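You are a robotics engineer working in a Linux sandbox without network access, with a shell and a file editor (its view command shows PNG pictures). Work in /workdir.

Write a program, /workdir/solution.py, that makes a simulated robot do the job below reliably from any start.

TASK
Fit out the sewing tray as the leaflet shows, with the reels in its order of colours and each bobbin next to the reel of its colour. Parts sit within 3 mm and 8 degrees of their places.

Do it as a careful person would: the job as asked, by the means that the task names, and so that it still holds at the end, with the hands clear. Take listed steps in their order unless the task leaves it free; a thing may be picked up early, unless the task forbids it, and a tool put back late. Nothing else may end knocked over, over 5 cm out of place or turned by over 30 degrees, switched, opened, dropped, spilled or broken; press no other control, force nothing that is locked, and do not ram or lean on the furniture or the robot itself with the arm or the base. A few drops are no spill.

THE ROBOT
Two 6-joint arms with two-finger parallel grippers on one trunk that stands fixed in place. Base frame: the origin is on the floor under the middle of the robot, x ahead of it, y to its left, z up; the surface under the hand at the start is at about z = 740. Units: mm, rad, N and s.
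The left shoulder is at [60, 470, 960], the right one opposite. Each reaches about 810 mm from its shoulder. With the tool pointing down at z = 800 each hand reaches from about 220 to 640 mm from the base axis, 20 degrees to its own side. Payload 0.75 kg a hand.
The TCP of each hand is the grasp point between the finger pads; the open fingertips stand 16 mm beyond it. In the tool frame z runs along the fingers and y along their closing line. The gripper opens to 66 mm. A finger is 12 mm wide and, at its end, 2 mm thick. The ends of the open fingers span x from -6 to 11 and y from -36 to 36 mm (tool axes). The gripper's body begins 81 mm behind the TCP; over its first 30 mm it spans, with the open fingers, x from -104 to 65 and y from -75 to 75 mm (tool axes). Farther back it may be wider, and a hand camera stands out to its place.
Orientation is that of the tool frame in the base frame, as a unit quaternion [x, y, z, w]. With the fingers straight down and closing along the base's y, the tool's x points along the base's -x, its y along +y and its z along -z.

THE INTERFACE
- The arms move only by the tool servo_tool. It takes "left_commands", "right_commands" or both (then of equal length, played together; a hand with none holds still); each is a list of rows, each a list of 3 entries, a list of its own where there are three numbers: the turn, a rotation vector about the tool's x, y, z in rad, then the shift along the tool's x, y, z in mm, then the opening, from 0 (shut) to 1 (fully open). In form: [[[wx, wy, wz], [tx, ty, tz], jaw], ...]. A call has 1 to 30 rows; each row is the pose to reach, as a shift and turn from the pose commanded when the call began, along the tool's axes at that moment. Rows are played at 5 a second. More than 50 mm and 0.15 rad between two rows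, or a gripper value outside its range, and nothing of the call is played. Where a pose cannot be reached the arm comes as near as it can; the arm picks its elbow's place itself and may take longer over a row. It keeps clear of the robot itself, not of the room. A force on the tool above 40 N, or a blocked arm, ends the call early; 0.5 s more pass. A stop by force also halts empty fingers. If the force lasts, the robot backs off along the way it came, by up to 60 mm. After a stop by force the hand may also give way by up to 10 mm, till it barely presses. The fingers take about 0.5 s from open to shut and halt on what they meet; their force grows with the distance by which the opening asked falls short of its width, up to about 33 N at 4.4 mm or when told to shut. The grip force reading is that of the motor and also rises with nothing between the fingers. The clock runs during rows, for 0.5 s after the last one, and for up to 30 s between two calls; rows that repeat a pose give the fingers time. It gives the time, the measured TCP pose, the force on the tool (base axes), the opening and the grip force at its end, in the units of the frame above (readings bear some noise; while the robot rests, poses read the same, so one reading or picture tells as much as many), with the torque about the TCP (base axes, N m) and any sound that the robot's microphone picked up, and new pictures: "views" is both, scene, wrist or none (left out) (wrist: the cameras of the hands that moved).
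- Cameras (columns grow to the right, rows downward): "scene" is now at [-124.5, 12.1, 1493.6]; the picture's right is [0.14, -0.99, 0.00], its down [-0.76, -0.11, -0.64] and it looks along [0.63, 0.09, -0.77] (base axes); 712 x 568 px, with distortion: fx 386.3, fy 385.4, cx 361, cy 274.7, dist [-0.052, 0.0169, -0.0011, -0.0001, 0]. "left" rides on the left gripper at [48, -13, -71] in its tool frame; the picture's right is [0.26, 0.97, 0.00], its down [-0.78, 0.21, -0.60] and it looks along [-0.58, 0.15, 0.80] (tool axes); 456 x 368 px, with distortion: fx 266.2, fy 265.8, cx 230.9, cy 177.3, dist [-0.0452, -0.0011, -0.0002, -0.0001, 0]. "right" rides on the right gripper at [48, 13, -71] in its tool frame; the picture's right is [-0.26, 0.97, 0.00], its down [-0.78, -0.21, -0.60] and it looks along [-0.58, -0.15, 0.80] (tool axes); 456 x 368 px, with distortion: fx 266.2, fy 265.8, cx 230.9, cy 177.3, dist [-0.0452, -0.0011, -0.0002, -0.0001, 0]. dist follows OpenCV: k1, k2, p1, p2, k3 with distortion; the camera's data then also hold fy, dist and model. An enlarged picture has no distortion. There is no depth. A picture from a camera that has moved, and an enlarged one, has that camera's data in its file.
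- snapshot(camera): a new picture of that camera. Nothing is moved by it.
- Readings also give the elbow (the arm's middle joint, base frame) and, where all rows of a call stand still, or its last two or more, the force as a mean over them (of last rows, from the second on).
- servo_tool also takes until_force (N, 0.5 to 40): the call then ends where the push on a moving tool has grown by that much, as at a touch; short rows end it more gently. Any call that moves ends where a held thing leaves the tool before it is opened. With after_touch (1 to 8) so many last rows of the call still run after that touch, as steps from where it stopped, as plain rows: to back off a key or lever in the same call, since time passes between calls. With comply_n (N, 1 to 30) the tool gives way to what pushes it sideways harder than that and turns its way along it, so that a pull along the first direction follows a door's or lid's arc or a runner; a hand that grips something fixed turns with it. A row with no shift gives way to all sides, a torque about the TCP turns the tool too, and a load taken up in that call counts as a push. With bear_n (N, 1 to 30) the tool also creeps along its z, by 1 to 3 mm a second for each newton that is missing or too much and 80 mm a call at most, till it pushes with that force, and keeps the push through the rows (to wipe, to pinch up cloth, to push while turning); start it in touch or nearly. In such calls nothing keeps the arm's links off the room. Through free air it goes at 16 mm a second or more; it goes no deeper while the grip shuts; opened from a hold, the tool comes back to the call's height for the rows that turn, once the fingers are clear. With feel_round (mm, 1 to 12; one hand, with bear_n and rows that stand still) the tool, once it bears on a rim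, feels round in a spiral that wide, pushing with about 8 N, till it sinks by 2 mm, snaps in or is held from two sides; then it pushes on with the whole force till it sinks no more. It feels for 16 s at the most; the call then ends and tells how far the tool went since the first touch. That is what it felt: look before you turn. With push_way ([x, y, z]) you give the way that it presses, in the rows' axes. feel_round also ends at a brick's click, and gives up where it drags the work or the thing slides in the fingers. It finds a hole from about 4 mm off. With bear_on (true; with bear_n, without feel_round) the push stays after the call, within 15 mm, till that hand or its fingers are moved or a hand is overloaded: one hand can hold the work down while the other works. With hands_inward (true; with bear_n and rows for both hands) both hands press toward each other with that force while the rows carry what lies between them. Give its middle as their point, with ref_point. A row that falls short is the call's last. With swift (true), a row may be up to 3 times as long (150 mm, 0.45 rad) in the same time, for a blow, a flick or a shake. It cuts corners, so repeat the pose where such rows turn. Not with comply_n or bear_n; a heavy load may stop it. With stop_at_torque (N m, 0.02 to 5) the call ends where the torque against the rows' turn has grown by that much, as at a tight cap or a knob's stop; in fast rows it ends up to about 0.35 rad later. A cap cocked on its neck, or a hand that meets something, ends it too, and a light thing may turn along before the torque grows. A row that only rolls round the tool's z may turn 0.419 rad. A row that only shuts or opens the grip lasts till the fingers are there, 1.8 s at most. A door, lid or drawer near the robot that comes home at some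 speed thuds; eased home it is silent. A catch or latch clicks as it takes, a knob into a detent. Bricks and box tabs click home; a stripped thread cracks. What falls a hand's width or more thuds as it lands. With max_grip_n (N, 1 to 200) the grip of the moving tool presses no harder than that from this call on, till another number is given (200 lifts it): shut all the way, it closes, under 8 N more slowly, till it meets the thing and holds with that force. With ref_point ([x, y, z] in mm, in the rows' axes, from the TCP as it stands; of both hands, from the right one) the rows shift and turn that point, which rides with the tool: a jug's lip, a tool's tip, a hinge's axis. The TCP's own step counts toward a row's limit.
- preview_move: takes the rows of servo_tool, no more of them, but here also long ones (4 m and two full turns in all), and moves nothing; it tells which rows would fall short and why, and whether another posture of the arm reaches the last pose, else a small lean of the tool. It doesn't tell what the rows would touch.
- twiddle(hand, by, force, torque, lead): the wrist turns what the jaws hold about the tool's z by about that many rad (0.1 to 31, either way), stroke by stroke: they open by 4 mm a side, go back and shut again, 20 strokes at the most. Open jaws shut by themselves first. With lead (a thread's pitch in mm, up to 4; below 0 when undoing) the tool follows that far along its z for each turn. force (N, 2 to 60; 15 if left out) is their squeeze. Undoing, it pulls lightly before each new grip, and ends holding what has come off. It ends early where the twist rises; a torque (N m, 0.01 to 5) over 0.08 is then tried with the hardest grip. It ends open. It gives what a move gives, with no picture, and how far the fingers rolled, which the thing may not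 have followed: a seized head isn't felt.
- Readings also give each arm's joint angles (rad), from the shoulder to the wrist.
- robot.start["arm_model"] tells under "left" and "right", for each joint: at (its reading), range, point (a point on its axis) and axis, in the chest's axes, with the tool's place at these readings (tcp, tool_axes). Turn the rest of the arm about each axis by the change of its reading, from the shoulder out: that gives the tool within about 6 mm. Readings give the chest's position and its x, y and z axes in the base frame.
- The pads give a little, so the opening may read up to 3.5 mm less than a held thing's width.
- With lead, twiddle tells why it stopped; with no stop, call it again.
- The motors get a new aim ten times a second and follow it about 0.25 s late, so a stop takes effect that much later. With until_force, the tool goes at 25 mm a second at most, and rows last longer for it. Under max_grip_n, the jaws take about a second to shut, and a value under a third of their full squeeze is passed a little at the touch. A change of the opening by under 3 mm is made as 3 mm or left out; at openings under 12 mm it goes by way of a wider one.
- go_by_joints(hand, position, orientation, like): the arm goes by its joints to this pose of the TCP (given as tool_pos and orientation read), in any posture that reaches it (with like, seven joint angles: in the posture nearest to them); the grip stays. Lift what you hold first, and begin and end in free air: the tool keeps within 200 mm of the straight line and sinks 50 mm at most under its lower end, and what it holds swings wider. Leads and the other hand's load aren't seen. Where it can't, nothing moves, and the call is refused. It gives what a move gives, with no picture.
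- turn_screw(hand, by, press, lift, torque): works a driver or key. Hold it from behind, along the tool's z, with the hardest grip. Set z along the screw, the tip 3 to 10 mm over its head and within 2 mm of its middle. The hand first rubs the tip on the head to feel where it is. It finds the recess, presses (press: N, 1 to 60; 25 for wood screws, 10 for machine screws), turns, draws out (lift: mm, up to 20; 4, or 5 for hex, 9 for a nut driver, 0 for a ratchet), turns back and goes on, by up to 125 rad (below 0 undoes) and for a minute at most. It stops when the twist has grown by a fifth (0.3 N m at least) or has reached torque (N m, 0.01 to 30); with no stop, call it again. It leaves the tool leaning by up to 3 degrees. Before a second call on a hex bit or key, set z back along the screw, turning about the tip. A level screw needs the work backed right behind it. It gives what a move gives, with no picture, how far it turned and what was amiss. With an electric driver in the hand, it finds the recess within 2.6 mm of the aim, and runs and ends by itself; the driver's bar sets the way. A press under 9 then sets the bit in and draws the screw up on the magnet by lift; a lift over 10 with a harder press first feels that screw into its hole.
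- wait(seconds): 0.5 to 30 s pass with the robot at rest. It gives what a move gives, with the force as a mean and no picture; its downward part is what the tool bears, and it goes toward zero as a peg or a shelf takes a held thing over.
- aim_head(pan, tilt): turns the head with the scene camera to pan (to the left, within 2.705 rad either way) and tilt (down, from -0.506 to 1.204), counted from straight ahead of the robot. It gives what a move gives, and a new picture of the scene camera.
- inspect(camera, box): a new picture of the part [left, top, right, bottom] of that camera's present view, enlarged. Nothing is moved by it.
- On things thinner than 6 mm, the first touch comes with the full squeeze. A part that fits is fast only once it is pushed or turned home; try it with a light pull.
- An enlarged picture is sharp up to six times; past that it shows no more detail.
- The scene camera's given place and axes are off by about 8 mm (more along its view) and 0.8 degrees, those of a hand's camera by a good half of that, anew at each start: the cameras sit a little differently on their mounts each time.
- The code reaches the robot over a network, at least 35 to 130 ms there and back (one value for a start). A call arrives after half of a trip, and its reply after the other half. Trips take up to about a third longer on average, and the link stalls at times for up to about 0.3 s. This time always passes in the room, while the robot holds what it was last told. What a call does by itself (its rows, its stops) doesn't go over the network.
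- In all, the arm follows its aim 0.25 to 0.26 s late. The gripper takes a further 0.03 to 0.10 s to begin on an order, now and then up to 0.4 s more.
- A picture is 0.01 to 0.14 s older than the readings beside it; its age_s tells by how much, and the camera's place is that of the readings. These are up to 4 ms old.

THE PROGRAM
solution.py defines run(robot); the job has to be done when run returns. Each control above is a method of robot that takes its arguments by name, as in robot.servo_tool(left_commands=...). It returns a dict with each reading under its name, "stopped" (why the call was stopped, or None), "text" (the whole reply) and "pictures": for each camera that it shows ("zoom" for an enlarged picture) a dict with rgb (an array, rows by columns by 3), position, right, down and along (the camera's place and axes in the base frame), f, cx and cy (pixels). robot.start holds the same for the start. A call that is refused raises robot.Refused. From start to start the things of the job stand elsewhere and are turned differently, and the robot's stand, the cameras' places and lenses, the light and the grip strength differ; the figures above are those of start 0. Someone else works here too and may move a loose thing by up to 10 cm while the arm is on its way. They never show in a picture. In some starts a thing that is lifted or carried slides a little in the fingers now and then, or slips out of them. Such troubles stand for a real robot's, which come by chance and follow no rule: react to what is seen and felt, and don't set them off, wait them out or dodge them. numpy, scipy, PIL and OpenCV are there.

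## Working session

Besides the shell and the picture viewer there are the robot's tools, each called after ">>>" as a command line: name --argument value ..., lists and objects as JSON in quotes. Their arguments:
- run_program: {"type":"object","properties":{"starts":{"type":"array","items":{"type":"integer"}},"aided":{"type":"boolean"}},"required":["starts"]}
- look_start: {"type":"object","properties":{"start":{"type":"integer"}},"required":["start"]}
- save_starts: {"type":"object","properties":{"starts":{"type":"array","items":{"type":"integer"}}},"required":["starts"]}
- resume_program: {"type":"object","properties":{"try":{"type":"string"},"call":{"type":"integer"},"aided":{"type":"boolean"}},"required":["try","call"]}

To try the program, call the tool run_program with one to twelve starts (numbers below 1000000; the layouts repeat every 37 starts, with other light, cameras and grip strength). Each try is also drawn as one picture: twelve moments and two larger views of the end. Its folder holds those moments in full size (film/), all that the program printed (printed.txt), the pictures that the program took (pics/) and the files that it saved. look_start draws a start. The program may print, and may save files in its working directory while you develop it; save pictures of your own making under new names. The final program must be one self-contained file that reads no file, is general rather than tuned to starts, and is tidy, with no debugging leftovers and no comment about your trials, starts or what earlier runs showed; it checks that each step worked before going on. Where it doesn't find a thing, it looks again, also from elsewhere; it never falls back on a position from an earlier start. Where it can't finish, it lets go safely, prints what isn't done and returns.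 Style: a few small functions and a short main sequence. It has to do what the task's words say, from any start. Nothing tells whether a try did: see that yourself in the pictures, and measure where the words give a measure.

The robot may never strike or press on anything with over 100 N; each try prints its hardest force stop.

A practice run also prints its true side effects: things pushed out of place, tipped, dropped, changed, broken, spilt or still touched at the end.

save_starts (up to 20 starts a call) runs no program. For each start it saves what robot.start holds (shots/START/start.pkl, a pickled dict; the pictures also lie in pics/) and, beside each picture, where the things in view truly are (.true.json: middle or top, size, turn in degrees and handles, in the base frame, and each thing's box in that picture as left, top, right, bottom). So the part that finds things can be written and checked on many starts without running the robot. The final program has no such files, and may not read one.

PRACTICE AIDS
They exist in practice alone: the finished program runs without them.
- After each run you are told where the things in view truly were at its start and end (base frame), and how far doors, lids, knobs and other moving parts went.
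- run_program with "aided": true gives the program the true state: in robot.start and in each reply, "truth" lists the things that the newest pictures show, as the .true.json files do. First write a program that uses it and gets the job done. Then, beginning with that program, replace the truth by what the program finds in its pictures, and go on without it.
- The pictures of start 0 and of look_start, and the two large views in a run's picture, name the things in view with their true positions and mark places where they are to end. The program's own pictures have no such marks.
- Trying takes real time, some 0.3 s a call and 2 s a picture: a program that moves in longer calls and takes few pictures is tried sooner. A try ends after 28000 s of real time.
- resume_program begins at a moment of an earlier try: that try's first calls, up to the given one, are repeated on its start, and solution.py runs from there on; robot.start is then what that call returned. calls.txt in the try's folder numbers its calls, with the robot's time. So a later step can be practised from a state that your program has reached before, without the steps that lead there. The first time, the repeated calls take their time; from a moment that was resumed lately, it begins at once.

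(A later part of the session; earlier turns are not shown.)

```bash
cd /workdir && cat src/25_parts.py src/55_table.py src/40_kinematics.py
```

```text
# ---------------------------------------------------------------- the things of the job

COLOURS = {name: np.array(rgb, float) for name, rgb in dict(
    table=(110, 130, 140), tray=(150, 114, 72), felt=(62, 79, 69), wood=(180, 160, 116), ply=(197, 188, 145),
    walnut=(80, 60, 46), steel=(135, 140, 128), brass=(122, 108, 52), hole=(40, 32, 22), paper=(245, 253, 245),
    red=(152, 52, 51), blue=(52, 80, 142), yellow=(190, 165, 49), green=(62, 120, 62), purple=(96, 67, 120),
    pink=(200, 128, 155), white=(200, 207, 195), teal=(68, 114, 145), plush=(160, 95, 97),
    tape=(180, 183, 140), finger=(35, 35, 35)).items()}
THREADS = ('red', 'blue', 'yellow', 'green', 'purple')
COLOURS.update({'dark ' + thread: 0.35 * COLOURS[thread] for thread in THREADS})
FLOOR, RIM, PITCH, ROW, SLOTS = 7.4, 31.0, 34.0, 30.0, (27.5, 87.5)
BLOCK_HOLE, BLOCK_PEG = (11.0, 11.0), (-12.0, -12.0)
ROUND = 24


def between_slots(half, slots):
    """The stretches from -half to half that are left by slots of 6 mm."""
    return np.reshape([-half, *(s + d for s in slots for d in (-3, 3)), half], (-1, 2))


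def tray_solids():
    """x runs toward the square cells, y toward the row of pegs."""
    solids = [box((-154, 154), (-66.5, 66.5), (0, FLOOR - 0.02), 'tray'),
              box((-145, 145), (-57.5, 57.5), (FLOOR - 0.02, FLOOR), 'felt')]
    for k in (-1, 1):
        walls = ((-154, 154), (57.5 * k, 66.5 * k)), ((145 * k, 154 * k), (-57.5, 57.5))
        slots = [((x - 3, x + 3), (57.48 * k, 61.5 * k)) for x in SLOTS] + [((144.98 * k, 149 * k), (-3, 3))]
        solids += [box(xs, ys, (FLOOR, RIM - 0.04), 'tray') for xs, ys in walls]
        solids += [box(xs, ys, (FLOOR, RIM - 0.02), 'walnut') for xs, ys in slots]
    return (solids + [Round(2.65, FLOOR, 42, 'wood', (PITCH * i - 128, ROW)) for i in range(5)]
            + [Round(3, FLOOR, 18.4, 'wood', (x, -ROW)) for x in (-111, -9)])


def divider_solids(half, notches, whole, notched):
    return ([box((-half, half), (-2.5, 2.5), whole, 'ply')]
            + [box(xs, (-2.5, 2.5), notched, 'ply') for xs in between_slots(half, notches)])


def rack_solids():
    return ([box((-45, 45), (-52, 52), (0, 5), 'walnut')]
            + [box((-45, 45), ys, (5, 12.1), 'walnut') for ys in between_slots(52, (-40, 0, 40))])


def leaflet_solids():
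    """The board stands in the y-z plane, with its print toward -x; of that, the tray as seen from above."""
    return [box((0, 3), (-210, 210), (0, 300), 'paper'), box((-0.02, 0), (-197, -58), (14, 74), 'tray'),
            box((-0.04, 0), (-193, -62), (18, 70), 'felt')]


class Part(Body):
    """A thing with a seat on a base, which can be taken after some other parts are seated.

    width is what the fingers span, level how high their tips are, and offsets where along x they may hold.
    entry is the height over its seat at which it first meets something, play its freedom there.
    sides is the number of turns about z that leave it alike, turns how many are tried to find it.
    """

    def __init__(self, name, solids, base, seat, width, level, entry, play=0.5, sides=ROUND, offsets=(0,),
                 after=(), turns=1, squeeze=200):
        super().__init__(name, solids)
        self.base, self.seat, self.width, self.level = base, seat, width, level
        self.entry, self.play, self.sides, self.offsets = entry, play, sides, offsets
        self.after, self.turns, self.squeeze, self.long = after, turns, squeeze, self.reach > 60
        self.failures, self.tried = 0, []

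    def twins(self, at):
        """The poses that look the same as this one."""
        return at @ np.array([pose(turn=(0, 0, 2 * np.pi * i / self.sides)) for i in range(self.sides)])

    def headings(self):
        """Turns about the vertical that are close enough together to find the part by."""
        return yaws(*{ROUND: (1,), 2: (12,)}.get(self.sides, (36, 2 * np.pi) if self.long else (4, np.pi / 2)))

    def lose(self):
        """Takes the part out of the scene till it is found again."""
        self.carrier, self.local, self.lost = None, upright(0, 0, 0), True

    def goal(self):
        return self.base.pose @ self.seat

    def due(self):
        """Whether the part is still to be seated, and can be."""
        return self.failures < 6 and not (self.lost or self.seated()) and all(part.seated() for part in self.after)

    def seated(self):
        misses = norm(apply(self.pose, np.eye(4, 3) * 12) - [apply(at, np.eye(4, 3) * 12) for at in self.twins(self.goal())], axis=2)
        return self.carrier is self.base and misses[:, 3].min() < 2.1 and misses.max(1).min() < 3.8


def make_dividers(tray):
    long = Part('long divider', divider_solids(148.5, SLOTS, (0, 11.5), (11.5, 24)), tray, upright(0, 0, FLOOR),
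                width=5, level=11, entry=24, sides=1, offsets=(0, -25, -50, 50, -75, 70, -105, 105))
    return [long] + [Part('short divider', divider_solids(61, [0], (12.5, 24), (0, 12.5)), tray,
                          upright(x, 0, FLOOR, np.pi / 2), width=5, level=12, entry=24, sides=2,
                          offsets=(-19, 19, -32, 32), after=[long]) for x in SLOTS]


def make_reel(thread, tray, place):
    solids = [Round(13.4, 0, 3.2, 'wood'), Round(12.76, 3.2, 38.8, thread), Round(13.4, 38.8, 42, 'wood'),
              disc(10.9, 42, thread), disc(4.8, 42, 'wood', layer=2), disc(3, 42, 'hole', layer=3)]
    return Part(thread + ' reel', solids, tray, upright(PITCH * place - 128, ROW, FLOOR), width=26.8, level=28, entry=35)


def make_rail(tray):
    solids = [box((-81, 81), (-13, 13), (0, 33), 'wood')] + [Round(2.3, 33, 43, 'steel', (PITCH * i, 0)) for i in range(-2, 3)]
    return Part('rail', solids, tray, upright(-60, -ROW, FLOOR), width=26, level=20, entry=11.4, sides=2,
                offsets=(0, -17, 17, -34, 34, -51, 51, -68, 68))


def make_bobbin(thread, rail, place):
    return Part(thread + ' bobbin', [Round(10.1, 0, 12, thread), disc(3, 12, 'dark ' + thread)], rail.base,
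                upright(PITCH * place - 128, -ROW, FLOOR + 33), width=20.2, level=3, entry=10, after=[rail])


def make_tubs(tray, dividers):
    """The three round things that stand loose in cells."""
    ribbon = [Round(23, 0, 2, 'white'), Round(21.4, 2, 40.5, 'pink'), Round(23, 40.5, 42.5, 'white'),
              disc(15.9, 42.5, 'pink'), disc(5, 42.5, 'white', layer=2)]
    canister = [Round(22.7, 0, 3.8, 'steel'), Round(22.7, 3.8, 35.8, 'teal'), Round(22.7, 35.8, 48.5, 'steel'),
                disc(19, 48.5, 'teal')]
    pins = [disc(1.55, 50.7, 'paper', (10 * np.cos(a), 10 * np.sin(a))) for a in np.arange(6) * np.pi / 3]
    pincushion = [Round(23, 0, 35, 'walnut'), Soft(20.5, 35, 42, 'plush', top_radius=21),
                  Soft(21, 42, 48, 'plush', top_radius=15.5), Soft(15.5, 48, 50.5, 'plush', top_radius=11)] + pins
    loose = dict(entry=24, play=4, after=dividers)
    return [Part('pincushion', pincushion, tray, upright(57.5, ROW, FLOOR), width=46, level=27, turns=5, **loose),
            Part('canister', canister, tray, upright(117.5, ROW, FLOOR), width=45.4, level=33, **loose),
            Part('ribbon', ribbon, tray, upright(57.5, -ROW, FLOOR), width=45, level=29, squeeze=12, **loose)]


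def make_stand(tray, dividers):
    """The block and the two things that it holds."""
    solids = [box((-26.3, 26.3), (-26.3, 26.3), (0, 35.6), 'walnut'), disc(8.6, 35.6, 'hole', BLOCK_HOLE),
              Round(5.4, 35.6, 47.7, 'wood', BLOCK_PEG)]
    block = Part('block', solids, tray, upright(117.5, -ROW, FLOOR), width=52.6, level=26.5, entry=24, play=1.2,
                 sides=1, after=dividers, turns=4)
    thimble = [Round(9.5, 0, 1.7, 'brass'), Round(8.6, 1.7, 19, 'brass', top_radius=7.1),
               Round(7.1, 19, 21, 'brass', top_radius=6)]
    case = [Round(7.9, 0, 46, 'wood'), Round(7.9, 46, 51, 'teal'), Round(7.9, 51, 58.6, 'wood')]
    return [block, Part('thimble', thimble, block, upright(*BLOCK_PEG, 35.6), width=16.4, level=6, entry=12, after=[block]),
            Part('needle case', case, block, upright(*BLOCK_HOLE, 15.6), width=15.8, level=44, entry=20, after=[block])]


def make_steps(tray, order):
    """The parts of each of the leaflet's steps, for this order of the threads."""
    dividers, rail = make_dividers(tray), make_rail(tray)
    stand = make_stand(tray, dividers)
    return [dividers[:1], dividers[1:], [make_reel(thread, tray, i) for i, thread in enumerate(order)], [rail],
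            [make_bobbin(thread, rail, i) for i, thread in enumerate(order)], make_tubs(tray, dividers), stand[:1], stand[1:]]
# ---------------------------------------------------------------- what stands on the table

def yaws(count, span=np.pi):
    return [upright(0, 0, 0, span * i / count) for i in range(count)]


def grid(xs, half):
    return list(itertools.product(xs, range(-half, half + 1, 130)))


HEAD_AIMS = ((0.0, 0.8), (0.3, 0.85), (-0.3, 0.85))
EVERYWHERE = grid(range(250, 900, 130), 650)
TRUNK = Body('trunk', [box((-200, 187), (-600, 600), (0, 850), 'finger')], np.eye(4))


def colour_order(view, leaflet):
    """The threads in the order in which the leaflet's view from above shows reels and bobbins."""
    ring = 3.3 * np.array([(0, np.cos(a), np.sin(a)) for a in np.arange(8) * np.pi / 4])
    spots = np.array([[(0, -70 - 15.1 * i, s) for s in (58, 31)] for i in range(5)])
    points = (spots[:, :, None] + ring).reshape(5, -1, 3)
    inks, best = unit(tones(0.7 * np.array([COLOURS[t] for t in THREADS])) - tones(COLOURS['steel'] / 2)), (-9, None)
    for shift in itertools.product([0], range(-4, 5, 2), range(-4, 5, 2)):
        seen = np.median(sample(view.softened(0.7)[1], view.project(apply(leaflet.pose, points + shift))), axis=1)
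        fits = (seen - tones(COLOURS['steel'] / 2)) @ inks.T
        best = max([best] + [(fits[range(5), order].sum(), order) for order in itertools.permutations(range(5))])
    return [THREADS[i] for i in best[1]]


class Table:
    """The tray, its parts in the leaflet's order and what else stands about, each where it was last seen."""

    def __init__(self, view):
        self.tray, self.rack = Body('tray', tray_solids()), Body('rack', rack_solids(), np.eye(4))
        self.leaflet = Body('leaflet', leaflet_solids())
        self.tape = Body('tape', [box((-10, 10), (-500, 500), (0, 0.05), 'tape')])
        given = view.pose
        self.aim_camera(view)
        finder = Finder(view)
        finder.accept([self.tray])
        finder.place([self.tape], yaws(1), grid([240], 130), enough=0.3)
        self.find_leaflet(finder)
        finder.keep_to_table()
        self.steps = make_steps(self.tray, colour_order(view, self.leaflet))
        self.parts = sum(self.steps, [])
        for divider, y in zip(self.parts, (40, 0, -40)):
            divider.pose = pose((0, y, 5))
            divider.ride(self.rack)
        finder.place([self.rack] + self.parts[:3], yaws(36, 2 * np.pi), grid([300, 430], 260))
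        self.bodies = [self.tray, self.rack, self.leaflet, self.tape] + self.parts
        for part in sorted(self.parts[3:], key=lambda p: -p.reach):
            self.seek(finder, part)
        loose = [self.tray, self.rack] + [part for part in self.parts[3:] if not part.lost]
        fit(view, loose, self.bodies, [stiffness(4, 0.006)] + [on_table(body, 5, 0.03) for body in loose], (3, 2.5))
        self.head_error = inverse(given) @ view.pose

    def aim_camera(self, view):
        """Finds the tray, and by its known size on the table where the head camera truly is."""
        tray, given = self.tray, view.pose
        Finder(view).place([tray], yaws(18), grid([400, 530, 660], 260), turns=2, enough=0.4)
        found = []
        for at in (tray.pose, stepped(tray.pose, np.r_[np.zeros(5), np.pi])):
            view.pose, tray.pose = given, at
            result = fit(view, [tray], [tray], [stiffness((6, 6, 12), 0.012), on_table(tray, 20, 0.05)], (8, 6, 4, 3))
            found.append((result.support[0], view.pose, tray.pose))
        _, view.pose, tray.pose = max(found, key=lambda f: f[0])

    def find_leaflet(self, finder):
        """Finds the leaflet by its edges, since its paper may look like the wall."""
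        leaflet, scene, guesses, found = self.leaflet, [self.leaflet] + finder.known, [], []
        for spot, yaw in itertools.product(grid([690, 770], 260), (-0.12, -0.04, 0.04, 0.12)):
            leaflet.pose = upright(*spot, TABLE, yaw) @ pose(turn=(0, 0.51, 0))
            guesses.append((search(finder.levels[4], [leaflet], scene, 21, mover=leaflet), leaflet.pose))
        for _, at in sorted(guesses, key=lambda f: -f[0])[:6]:
            foot = finder.view.on_level(finder.view.project(at[:3, 3]), TABLE)
            finder.settle([leaflet], pose(foot - at[:3, 3]) @ at)
            found.append((fit(finder.view, [leaflet], scene, [FAST, on_table(leaflet, 5, 0.03)], (3,)).support[0], leaflet.pose))
        support, leaflet.pose = max(found, key=lambda f: f[0])
        if support < 0.25:
            raise Trouble('the leaflet is not to be seen')
        finder.accept([leaflet])

    def group(self, body):
        return [body] + [other for other in self.bodies if other.rides_on(body)]

    def others(self, part):
        """What the hand and this part must keep clear of."""
        return [body for body in self.bodies if body not in self.group(part) and body is not self.tape] + [TRUNK]

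    def pinned(self, body):
        """Whether a body cannot move against the tray."""
        return body is self.tray or body.rides_on(self.tray) and body.play < 1

    def freedom(self, body):
        """The stiffness with which a picture may correct a body's pose."""
        if body is self.tray:
            return FAST
        if body.rides_on(self.tray):
            return on_table(body, 0.1 + 0.35 * body.play, 0.008 * body.play)
        return on_table(body, 2, 1.5 / body.reach)

    def update(self, view):
        """Checks each thing against a new picture from the head, and searches for those that are not there."""
        view.pose = view.pose @ self.head_error
        finder = Finder(view)
        finder.accept([self.tape, self.leaflet])
        finder.keep_to_table()
        for base in (self.tray, self.rack):
            group, known = self.group(base), base.pose
            found = [finder.settle(group, known)]
            if found[0][0] < 0.35:
                rests = [upright(0, 0, 0, yaw_of(known) + turn) for turn in np.arange(-0.9, 0.91, 0.15)]
                found.append(finder.find(group, rests, known[:2, 3] + 90 * np.array(grid((-130, 0, 130), 130)) / 130))
            base.pose = max(found, key=lambda f: f[0])[1]
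            finder.accept([base])
        about = sorted((part for part in self.parts if not isinstance(part.carrier, View)), key=lambda part: -part.reach)
        doubtful = [part for part in about if part.lost or not self.confirms(finder, part)]
        finder.accept([part for part in about if part not in doubtful])
        for part in doubtful:
            known = part.carrier, part.local
            there = not part.lost and presence(finder.levels[2], part, self.bodies) > 0
            if not self.seek(finder, part) and there:
                (part.carrier, part.local), part.lost = known, False
                finder.accept([part])

    def seek(self, finder, part):
        """Searches the whole table for a part; tells whether it was found."""
        part.lose()
        merit, at = finder.find([part], part.headings(), EVERYWHERE, part.turns)
        part.lose()
        if merit > 0.3:
            part.pose, part.lost = at, False
            finder.accept([part])
        return not part.lost

    def confirms(self, finder, part):
        """Whether a picture from the head shows a part where it is thought to be."""
        if not finder.view.shows(finder.view.project(part.centre())):
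            return True
        if part.rides_on(self.tray):
            return presence(finder.levels[2], part, self.bodies) > -0.3
        return finder.merit(part, self.bodies, self.freedom(part)) > 0.3


def survey(robot, table=None):
    """Finds the things on the table, or finds them again; turns the head other ways while some are missing."""
    for aim in HEAD_AIMS:
        try:
            if table:
                table.update(panorama(robot, *aim))
            table = table or Table(panorama(robot, *aim))
            if not any(part.lost for part in table.parts):
                break
        except Trouble as trouble:
            print(trouble)
    return table
# ---------------------------------------------------------------- kinematics

SIDE = dict(left=1, right=-1)
UPPER_ARM, FOREARM, WRIST = np.array([59.5, 300.0]), 300.0, 199.8
JOINT_LOW = np.array([-2.0, -1.2, 0.33, -1.9, 0.25, -3.0])
JOINT_HIGH = np.array([2.0, 1.21, 2.9, 1.9, 2.15, 3.0])


def shoulder(side):
    return np.array([60.0, 470.0 * SIDE[side], 960.0])


def joint_frames(side, q):
    """The frame after each of the six joints, then the tool's. Both arms count their joints like the right one."""
    offsets = [shoulder(side), (0, 0, 0), (UPPER_ARM[0], 0, UPPER_ARM[1]), (0, 0, FOREARM), (0, 0, 0), (0, 0, 0)]
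    frames = [np.eye(4)]
    for offset, axis, angle in zip(offsets, (2, 1, 1, 2, 1, 2), q):
        frames.append(frames[-1] @ pose(offset, np.eye(3)[axis] * angle))
    return frames[1:] + [frames[-1] @ pose((0, 0, WRIST))]


def forward(side, q):
    return joint_frames(side, q)[-1]


def jacobian(side, q):
    """The tool's twist, in its own frame, for a turn of each joint."""
    *frames, tool = joint_frames(side, q)
    axes = np.array([frame[:3, axis] for frame, axis in zip(frames, (2, 1, 1, 2, 1, 2))])
    shifts = np.cross(axes, tool[:3, 3] - np.array([frame[:3, 3] for frame in frames]))
    return np.r_[(shifts @ tool[:3, :3]).T, (axes @ tool[:3, :3]).T]


def joints_for(side, tool):
    """Joint angles for one or many tool poses, elbow up; nan where out of reach."""
    x, y, z = np.moveaxis(tool[..., :3, 3] - WRIST * tool[..., :3, 2] - shoulder(side), -1, 0)
    out, upper = np.hypot(x, y), norm(UPPER_ARM)
    with np.errstate(invalid='ignore'):
        bend = np.arccos((out ** 2 + z ** 2 - upper ** 2 - FOREARM ** 2) / (2 * upper * FOREARM))
    lean = np.arctan2(out, z) - np.arctan2(FOREARM * np.sin(bend), upper + FOREARM * np.cos(bend))
    waist, kink = np.arctan2(y, x), np.arctan2(*UPPER_ARM)
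    c, s, cp, sp = np.cos(waist), np.sin(waist), np.cos(lean + bend), np.sin(lean + bend)
    forearm = np.stack([c * cp, s * cp, -sp, -s, c, 0 * c, c * sp, s * sp, cp], -1).reshape(np.shape(c) + (3, 3))
    w = forearm @ tool[..., :3, :3]
    return np.stack([waist, lean - kink, bend + kink, np.arctan2(w[..., 1, 2], w[..., 0, 2]),
                     np.arccos(w[..., 2, 2].clip(-1, 1)), np.arctan2(w[..., 2, 1], -w[..., 2, 0])], -1)


def joint_room(q):
    """How far the joints stay from their limits; below 0 for a posture that cannot be taken."""
    return np.nan_to_num(np.minimum(q - JOINT_LOW, JOINT_HIGH - q).min(-1), nan=-1)


def read_pose(reply, side):
    return pose(reply[side + '_tool_pos'], Rotation.from_quat(reply[side + '_orientation']).as_rotvec())


def read_joints(reply, side):
    """The joint readings, made finer by the reading of the tool's pose."""
    q = np.delete(reply[side + '_joint angles'], 2) * np.where([1, 0, 0, 1, 0, 1], -SIDE[side], 1)
    rows, weights = jacobian(side, q), stiffness(0.06, 6e-4)
    miss = twist(inverse(forward(side, q)) @ read_pose(reply, side))
    return q + np.linalg.solve(rows.T @ weights @ rows + np.eye(6) / 3e-4 ** 2, rows.T @ weights @ miss)
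```

```bash
cd /workdir && cat src/10_geometry.py src/20_solids.py src/50_finding.py
```

```text
"""Fits out the sewing tray as its leaflet shows.

The head camera finds the parts, a planner chooses hand and grip for each, and the hand's camera
guides every grip and every insertion by fitting solid models to the edges in its pictures.
Units: mm, rad, N. A pose is a 4 x 4 matrix; a twist is a shift followed by a rotation vector.
"""
import copy
import itertools
from dataclasses import dataclass

import cv2
import numpy as np
from scipy.spatial import ConvexHull
from scipy.spatial.transform import Rotation

TABLE = 740.0
UP = np.array([0.0, 0.0, 1.0])
norm = np.linalg.norm


class Trouble(Exception):
    """A step did not work out."""


# ---------------------------------------------------------------- poses

def pose(shift=(0, 0, 0), turn=(0, 0, 0)):
    T = np.eye(4)
    T[:3, :3] = cv2.Rodrigues(np.array(turn, float))[0]
    T[:3, 3] = shift
    return T


def upright(x, y, z=TABLE, yaw=0.0):
    return pose((x, y, z), (0, 0, yaw))


def inverse(T):
    out = np.eye(4)
    out[:3, :3] = T[:3, :3].T
    out[:3, 3] = -T[:3, :3].T @ T[:3, 3]
    return out


def apply(T, points):
    return np.asarray(points, float) @ T[:3, :3].T + T[:3, 3]


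def twist(T):
    return np.concatenate([T[:3, 3], Rotation.from_matrix(T[:3, :3]).as_rotvec()])


def stepped(T, step):
    return T @ pose(step[:3], step[3:])


def raised(T, height):
    return pose((0, 0, height)) @ T


def yaw_of(T):
    return np.arctan2(T[1, 0], T[0, 0])


def wrap(angle):
    return (angle + np.pi) % (2 * np.pi) - np.pi


def unit(v):
    return v / (norm(v, axis=-1, keepdims=True) + 1e-12)


# ---------------------------------------------------------------- solids

class Hull:
    """A convex solid with flat faces."""

    def __init__(self, corners, colour):
        self.corners, self.colour = np.array(corners, float), colour
        planes = np.unique(ConvexHull(self.corners).equations.round(6), axis=0)
        self.normals, self.offsets = planes[:, :3], planes[:, 3]
        self.low, self.high = self.corners.min(0), self.corners.max(0)
        on = np.abs(self.corners @ self.normals.T + self.offsets) < 1e-3
        pairs = itertools.combinations(range(len(on)), 2)
        self.lines = [self.corners[[i, j]] for i, j in pairs if (on[i] & on[j]).sum() >= 2]

    def hit(self, eye, rays):
        """Distance along each ray (inf for a miss), the normal there and a number for the face."""
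        slope = rays @ self.normals.T
        slope[slope == 0] = 1e-12
        t = -(self.normals @ eye + self.offsets) / slope
        entries = np.where(slope < 0, t, -np.inf)
        face = entries.argmax(1)
        entry = entries.max(1)
        inside = (entry < np.where(slope > 0, t, np.inf).min(1)) & (entry > 0)
        return np.where(inside, entry, np.inf), self.normals[face], face

    def edges(self, eye, spacing):
        return [line_points(a, b, spacing) for a, b in self.lines]

    def distance(self, points):
        outside = np.maximum(np.maximum(self.low - points, points - self.high), 0)
        planes = (points @ self.normals.T + self.offsets).max(1)
        return np.where(planes > 0, np.maximum(planes, norm(outside, axis=1)), planes)


class Round:
    """An upright cylinder or cone."""

    def __init__(self, radius, z0, z1, colour, at=(0, 0), top_radius=None):
        self.at, self.z0, self.z1, self.colour = np.array(at, float), z0, z1, colour
        self.r0, self.r1 = radius, radius if top_radius is None else top_radius
        self.taper = (self.r1 - self.r0) / (z1 - z0)
        widest = max(self.r0, self.r1)
        self.low, self.high = np.r_[self.at - widest, z0], np.r_[self.at + widest, z1]

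    def hit(self, eye, rays):
        o, d, dz = eye[:2] - self.at, rays[:, :2], rays[:, 2] + 1e-12
        r = self.r0 + self.taper * (eye[2] - self.z0)
        a = (d * d).sum(1) - (self.taper * dz) ** 2 + 1e-12
        b = d @ o - r * self.taper * dz
        root = b * b - a * (o @ o - r * r)
        t = (-b - np.sqrt(np.maximum(root, 0))) / a
        z = eye[2] + t * dz
        t = np.where((root > 0) & (z > self.z0) & (z < self.z1) & (t > 0), t, np.inf)
        out = unit(o + np.minimum(t, 1e6)[:, None] * d)
        normals = unit(np.c_[out, np.full(len(t), -self.taper)])
        level, radius, sign = (self.z1, self.r1, 1) if eye[2] > self.z1 else (self.z0, self.r0, -1)
        t_end = (level - eye[2]) / dz
        end = (t_end > 0) & (t_end < t) & (norm(o + t_end[:, None] * d, axis=1) < radius)
        normals[end] = sign * UP
        return np.where(end, t_end, t), normals, end.astype(int)

    def edges(self, eye, spacing):
        found = []
        for z, r in ((self.z0, self.r0), (self.z1, self.r1)):
            a = np.linspace(0, 2 * np.pi, int(np.clip(2 * np.pi * r / spacing, 12, 48)), endpoint=False)
            ring = np.c_[np.cos(a), np.sin(a), 0 * a]
            found.append((np.r_[self.at, z] + r * ring, np.cross(UP, ring)))
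        o = eye[:2] - self.at
        cosine = (self.r0 + self.taper * (eye[2] - self.z0)) / (norm(o) + 1e-9)
        if abs(cosine) < 1 and self.z1 - self.z0 > 1:
            for a in np.arctan2(o[1], o[0]) + np.arccos(cosine) * np.array([-1, 1]):
                out = np.array([np.cos(a), np.sin(a)])
                found.append(line_points(np.r_[self.at + self.r0 * out, self.z0],
                                         np.r_[self.at + self.r1 * out, self.z1], spacing))
        return found

    def distance(self, points):
        z = points[:, 2]
        side = norm(points[:, :2] - self.at, axis=1) - self.r0 - self.taper * (z.clip(self.z0, self.z1) - self.z0)
        end = np.maximum(self.z0 - z, z - self.z1)
        return np.hypot(np.maximum(side, 0), np.maximum(end, 0)) + np.minimum(np.maximum(side, end), 0)


class Soft(Round):
    """A slice of a smooth dome, with no change of shade to the next."""

    def hit(self, eye, rays):
        t, normals, face = super().hit(eye, rays)
        return t, 0 * normals + 0.6 * UP, face


def box(xs, ys, zs, colour):
    return Hull(list(itertools.product(xs, ys, zs)), colour)


def disc(radius, z, colour, at=(0, 0), layer=1):
    """A round mark or the mouth of a hole on a top face."""
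    return Round(radius, z - 0.01, z + 0.01 * layer, colour, at)


def line_points(a, b, spacing):
    count = max(1, int(norm(b - a) / spacing + 0.5))
    share = (np.arange(count) + 0.5) / count
    return a + share[:, None] * (b - a), np.tile(unit(b - a), (count, 1))


def rays_near(low, high, eye, rays):
    """Which rays pass through a bounding box."""
    t0, t1 = (low - eye) / (rays + 1e-12), (high - eye) / (rays + 1e-12)
    leave = np.maximum(t0, t1).min(1)
    return np.flatnonzero((np.minimum(t0, t1).max(1) <= leave + 1e-6) & (leave > 0))


class Body:
    """Solids that move together. A body that rides on a carrier moves with that."""

    lost = False

    def __init__(self, name, solids, at=None):
        self.name, self.solids, self.carrier, self.local = name, solids, None, at
        self.low = np.min([s.low for s in solids], 0)
        self.high = np.max([s.high for s in solids], 0)
        self.middle, self.reach = (self.low + self.high) / 2, norm(self.high - self.low) / 2

    @property
    def pose(self):
        return self.carrier.pose @ self.local if self.carrier else self.local

    @pose.setter
    def pose(self, at):
        self.local = inverse(self.carrier.pose) @ at if self.carrier else at

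    def ride(self, carrier):
        at, self.carrier = self.pose, carrier
        self.pose = at

    def rides_on(self, other):
        return self.carrier is other or isinstance(self.carrier, Body) and self.carrier.rides_on(other)

    def centre(self):
        return apply(self.pose, self.middle)

    def corners(self):
        return apply(self.pose, list(itertools.product(*zip(self.low, self.high))))

    def outline(self):
        """Points along all edges, in the body's frame."""
        return np.concatenate([points for solid in self.solids for points, _ in solid.edges(1e4 * UP, 9)])


def clearance(points, bodies, far=20):
    """How far each point is from the table and the bodies, exact up to the given distance."""
    flat = points.reshape(-1, 3)
    gaps = np.minimum(flat[:, 2] - TABLE, far)
    for body in bodies:
        corners = body.corners()
        near = np.flatnonzero(flat[:, 2] < corners[:, 2].max() + far)
        near = near[((flat[near] > corners.min(0) - far) & (flat[near] < corners.max(0) + far)).all(1)]
        local = apply(inverse(body.pose), flat[near])
        for solid in body.solids if len(near) else ():
            gaps[near] = np.minimum(gaps[near], solid.distance(local))
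    return gaps.reshape(points.shape[:-1])
# ---------------------------------------------------------------- finding things with the head camera

def panorama(robot, pan, tilt, f=1250):
    """One sharp picture of the table, joined from enlarged pieces of the head camera's view."""
    whole = View(robot.aim_head(pan=pan, tilt=tilt)['pictures']['scene'])
    view, piece = copy.copy(whole), whole.size * whole.f / f - 4
    view.f, view.size, view.middle = f, whole.size * (3, 2), whole.size * (1.5, 1) - (0, 0.03 * f)

    def warped(image, source, flags=cv2.INTER_LINEAR):
        zoom = f / source.f
        return cv2.warpAffine(image, np.c_[np.eye(2) * zoom, view.middle - zoom * source.middle],
                              tuple(map(int, view.size)), flags=flags)

    coarse = warped(whole.rgb, whole)
    view.rgb = coarse.copy()
    for place in itertools.product((-1, 0, 1), (-0.5, 0.5)):
        centre = whole.middle + piece * place + (0, 0.03 * whole.f)
        frame = [int(edge) for edge in np.r_[centre - piece / 2 - 2, centre + piece / 2 + 3]]
        tile = View(robot.inspect(camera='scene', box=frame)['pictures']['zoom'])
        inside = warped(np.ones(tile.rgb.shape[:2], np.float32), tile) > 0.999
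        sharp = warped(tile.rgb, tile)[inside]
        view.rgb[inside] = sharp * coarse[inside].mean(0, float) / sharp.mean(0, float)
    return view


def shrunk(view, factor):
    small = copy.copy(view)
    small.size, small.f, small.middle = view.size // factor, view.f / factor, (view.middle + 0.5) / factor - 0.5
    width, height = small.size
    small.rgb = cv2.resize(view.rgb[:height * factor, :width * factor], (width, height), interpolation=cv2.INTER_AREA)
    small.kept = {}
    return small


def window_of(view, bodies):
    """The corners of the part of the picture that the bodies can cover."""
    pixels = view.project(np.concatenate([body.corners() for body in bodies]))
    return np.floor(pixels.min(0)).astype(int), np.ceil(pixels.max(0)).astype(int) + 1


def sketch(view, bodies, low, high):
    """The tones that the model has in a part of the picture, and which body is seen there."""
    grid = np.stack(np.meshgrid(*map(np.arange, low, high)), -1)
    _, colour, which = cast(view, grid.reshape(-1, 2), bodies)
    return view.expects(colour).reshape(*grid.shape[:2], 3), which.reshape(grid.shape[:2])


def cut(image, low, high):
    """A part of an image; what lies outside it is zero."""
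    shift = np.array([[1, 0, -low[0]], [0, 1, -low[1]]], float)
    return cv2.warpAffine(image, shift, tuple(map(int, high - low)), flags=cv2.INTER_NEAREST)


def turned(T, angle, about):
    """A pose turned about the vertical through a point."""
    return pose(about, (0, 0, angle)) @ pose(-np.asarray(about)) @ T


def on_table(body, shift, turn):
    """The stiffness of a body that can only slide and turn about the vertical."""
    axes = np.kron(np.eye(2), body.pose[:3, :3])
    return axes.T @ stiffness((shift, shift, 0), (0, 0, turn)) @ axes


class Finder:
    """Explains a picture of the whole table thing by thing. A group is a body and what rides on it."""

    def __init__(self, view):
        self.view, self.known = view, []
        grid = np.stack(np.meshgrid(np.linspace(270, 700, 30), np.linspace(-500, 500, 60), TABLE), -1)
        view.gain = np.median(sample(view.rgb, view.project(grid[:, :, 0])), (0, 1)) / COLOURS['table']
        self.levels = {factor: shrunk(view, factor) for factor in (2, 4, 8)}
        self.seen = {factor: tones(level.rgb / view.gain) for factor, level in self.levels.items()}
        self.unexplained = {factor: dot(seen, seen) for factor, seen in self.seen.items()}

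    def keep_to_table(self):
        """Takes all that lies beyond the table's edges as explained."""
        bare = cv2.erode((norm(self.seen[8], axis=2) < 0.2).astype(np.uint8), np.ones((3, 3)))
        patches = cv2.findContours(bare, cv2.RETR_EXTERNAL, cv2.CHAIN_APPROX_SIMPLE)[0]
        outline = np.concatenate([patch for patch in patches if cv2.contourArea(patch) > 1500])
        top = cv2.fillConvexPoly(np.zeros(bare.shape, np.float32), cv2.convexHull(outline), 1)
        for image in self.unexplained.values():
            image *= cv2.resize(top, image.shape[::-1])

    def accept(self, group):
        self.known += group
        for (factor, level), body in itertools.product(self.levels.items(), group):
            low, high = (corner.clip(0, level.size) for corner in window_of(level, [body]))
            if (high > low).all():
                expected, _ = sketch(level, self.known, low, high)
                window = np.s_[low[1]:high[1], low[0]:high[0]]
                left = self.seen[factor][window] - expected
                self.unexplained[factor][window] = np.minimum(self.unexplained[factor][window], dot(left, left))

    def guesses(self, group, rests, spots):
        """The poses near some spots at which the group's colours would explain most, best first."""
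        body, found = group[0], []
        factor = 8 if body.reach > 60 else 4 if body.reach > 20 else 2
        level = self.levels[factor]
        for spot, rest in itertools.product(spots, rests):
            body.pose = upright(*spot) @ rest
            centre, (low, high) = body.centre(), window_of(level, group)
            around = level.project(centre + 70 * np.array([(1, 1, 0), (-1, 1, 0), (1, -1, 0), (-1, -1, 0)]))
            reach = np.abs(around - level.project(centre)).max(0).astype(int)
            there, free = (cut(image[factor], low - reach, high + reach) for image in (self.seen, self.unexplained))
            if (free > 0.1).sum() < 0.08 * np.prod(high - low):
                continue
            expected, which = sketch(level, group, low, high)
            mask, energy = (which >= 0).astype(np.float32), (expected ** 2).sum() + 1e-6
            misfit = (cv2.matchTemplate(dot(there, there), mask, cv2.TM_CCORR) + energy
                      - 2 * cv2.matchTemplate(there, expected, cv2.TM_CCORR))
            score = (np.minimum(cv2.matchTemplate(free, mask, cv2.TM_CCORR), energy) - misfit) / energy
            shift = np.unravel_index(score.argmax(), score.shape)[::-1] - reach
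            found.append((score.max(), pose(level.on_level(level.project(centre) + shift, centre[2]) - centre) @ body.pose))
        chosen = []
        for score, at in sorted(found, key=lambda f: -f[0]):
            if score > -0.1 and sum(norm(apply(at, body.middle) - apply(c, body.middle)) < 15 for c in chosen) < 2:
                chosen.append(at)
        return chosen

    def likeness(self, group, others):
        """How well the colours fit where the group stands, from 0 to 1."""
        factor = 4 if group[0].reach > 60 else 2
        low, high = window_of(self.levels[factor], group)
        expected, which = sketch(self.levels[factor], group + others, low, high)
        own = (which >= 0) & (which < len(group))
        off = (cut(self.seen[factor], low, high) - expected)[own]
        return max(0, 1 - (off ** 2).sum() / ((expected[own] ** 2).sum() + 1e-6)) * own.any()

    def settle(self, group, at):
        """Fits the group near a guess; gives its merit and pose."""
        body, scene = group[0], group + self.known
        body.pose = at
        search(self.levels[2], [body], scene, 7, mover=body)
        centre = body.centre()
        body.pose = pose(self.view.on_level(self.view.project(centre), apply(at, body.middle)[2]) - centre) @ body.pose
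        radii = (10, 6, 4, 3) if body.reach > 35 else (5, 3)
        result = fit(self.view, [body], scene, [FAST, on_table(body, 12, 0.1)], radii)
        return result.support[0] * np.sqrt(self.likeness(group, self.known)), body.pose

    def merit(self, body, scene, freedom):
        """How well a body is seen where it is thought to be."""
        known = body.local
        support = fit(self.view, [body], scene, [FAST, freedom], (3, 2.5)).support[0]
        merit, body.local = support * np.sqrt(self.likeness([body], [b for b in scene if b is not body])), known
        return merit

    def find(self, group, rests, spots, turns=1, enough=0.6):
        """Searches the table for a group, trying so many turns of each guess; gives the best merit and pose."""
        best = 0, None
        for guess in self.guesses(group, rests, spots)[:8]:
            centre = apply(guess, group[0].middle)
            tries = [self.settle(group, turned(guess, 2 * np.pi * i / turns, centre)) for i in range(turns)]
            best = max([best] + tries, key=lambda f: f[0])
            if best[0] > enough:
                break
        return best

    def place(self, group, rests, spots, turns=1, enough=0.6):
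        """Finds a group and takes it as explained."""
        merit, at = self.find(group, rests, spots, turns, enough)
        if merit < 0.5 * enough:
            raise Trouble(f'the {group[0].name} is not to be seen')
        group[0].pose = at
        self.accept(group)
```

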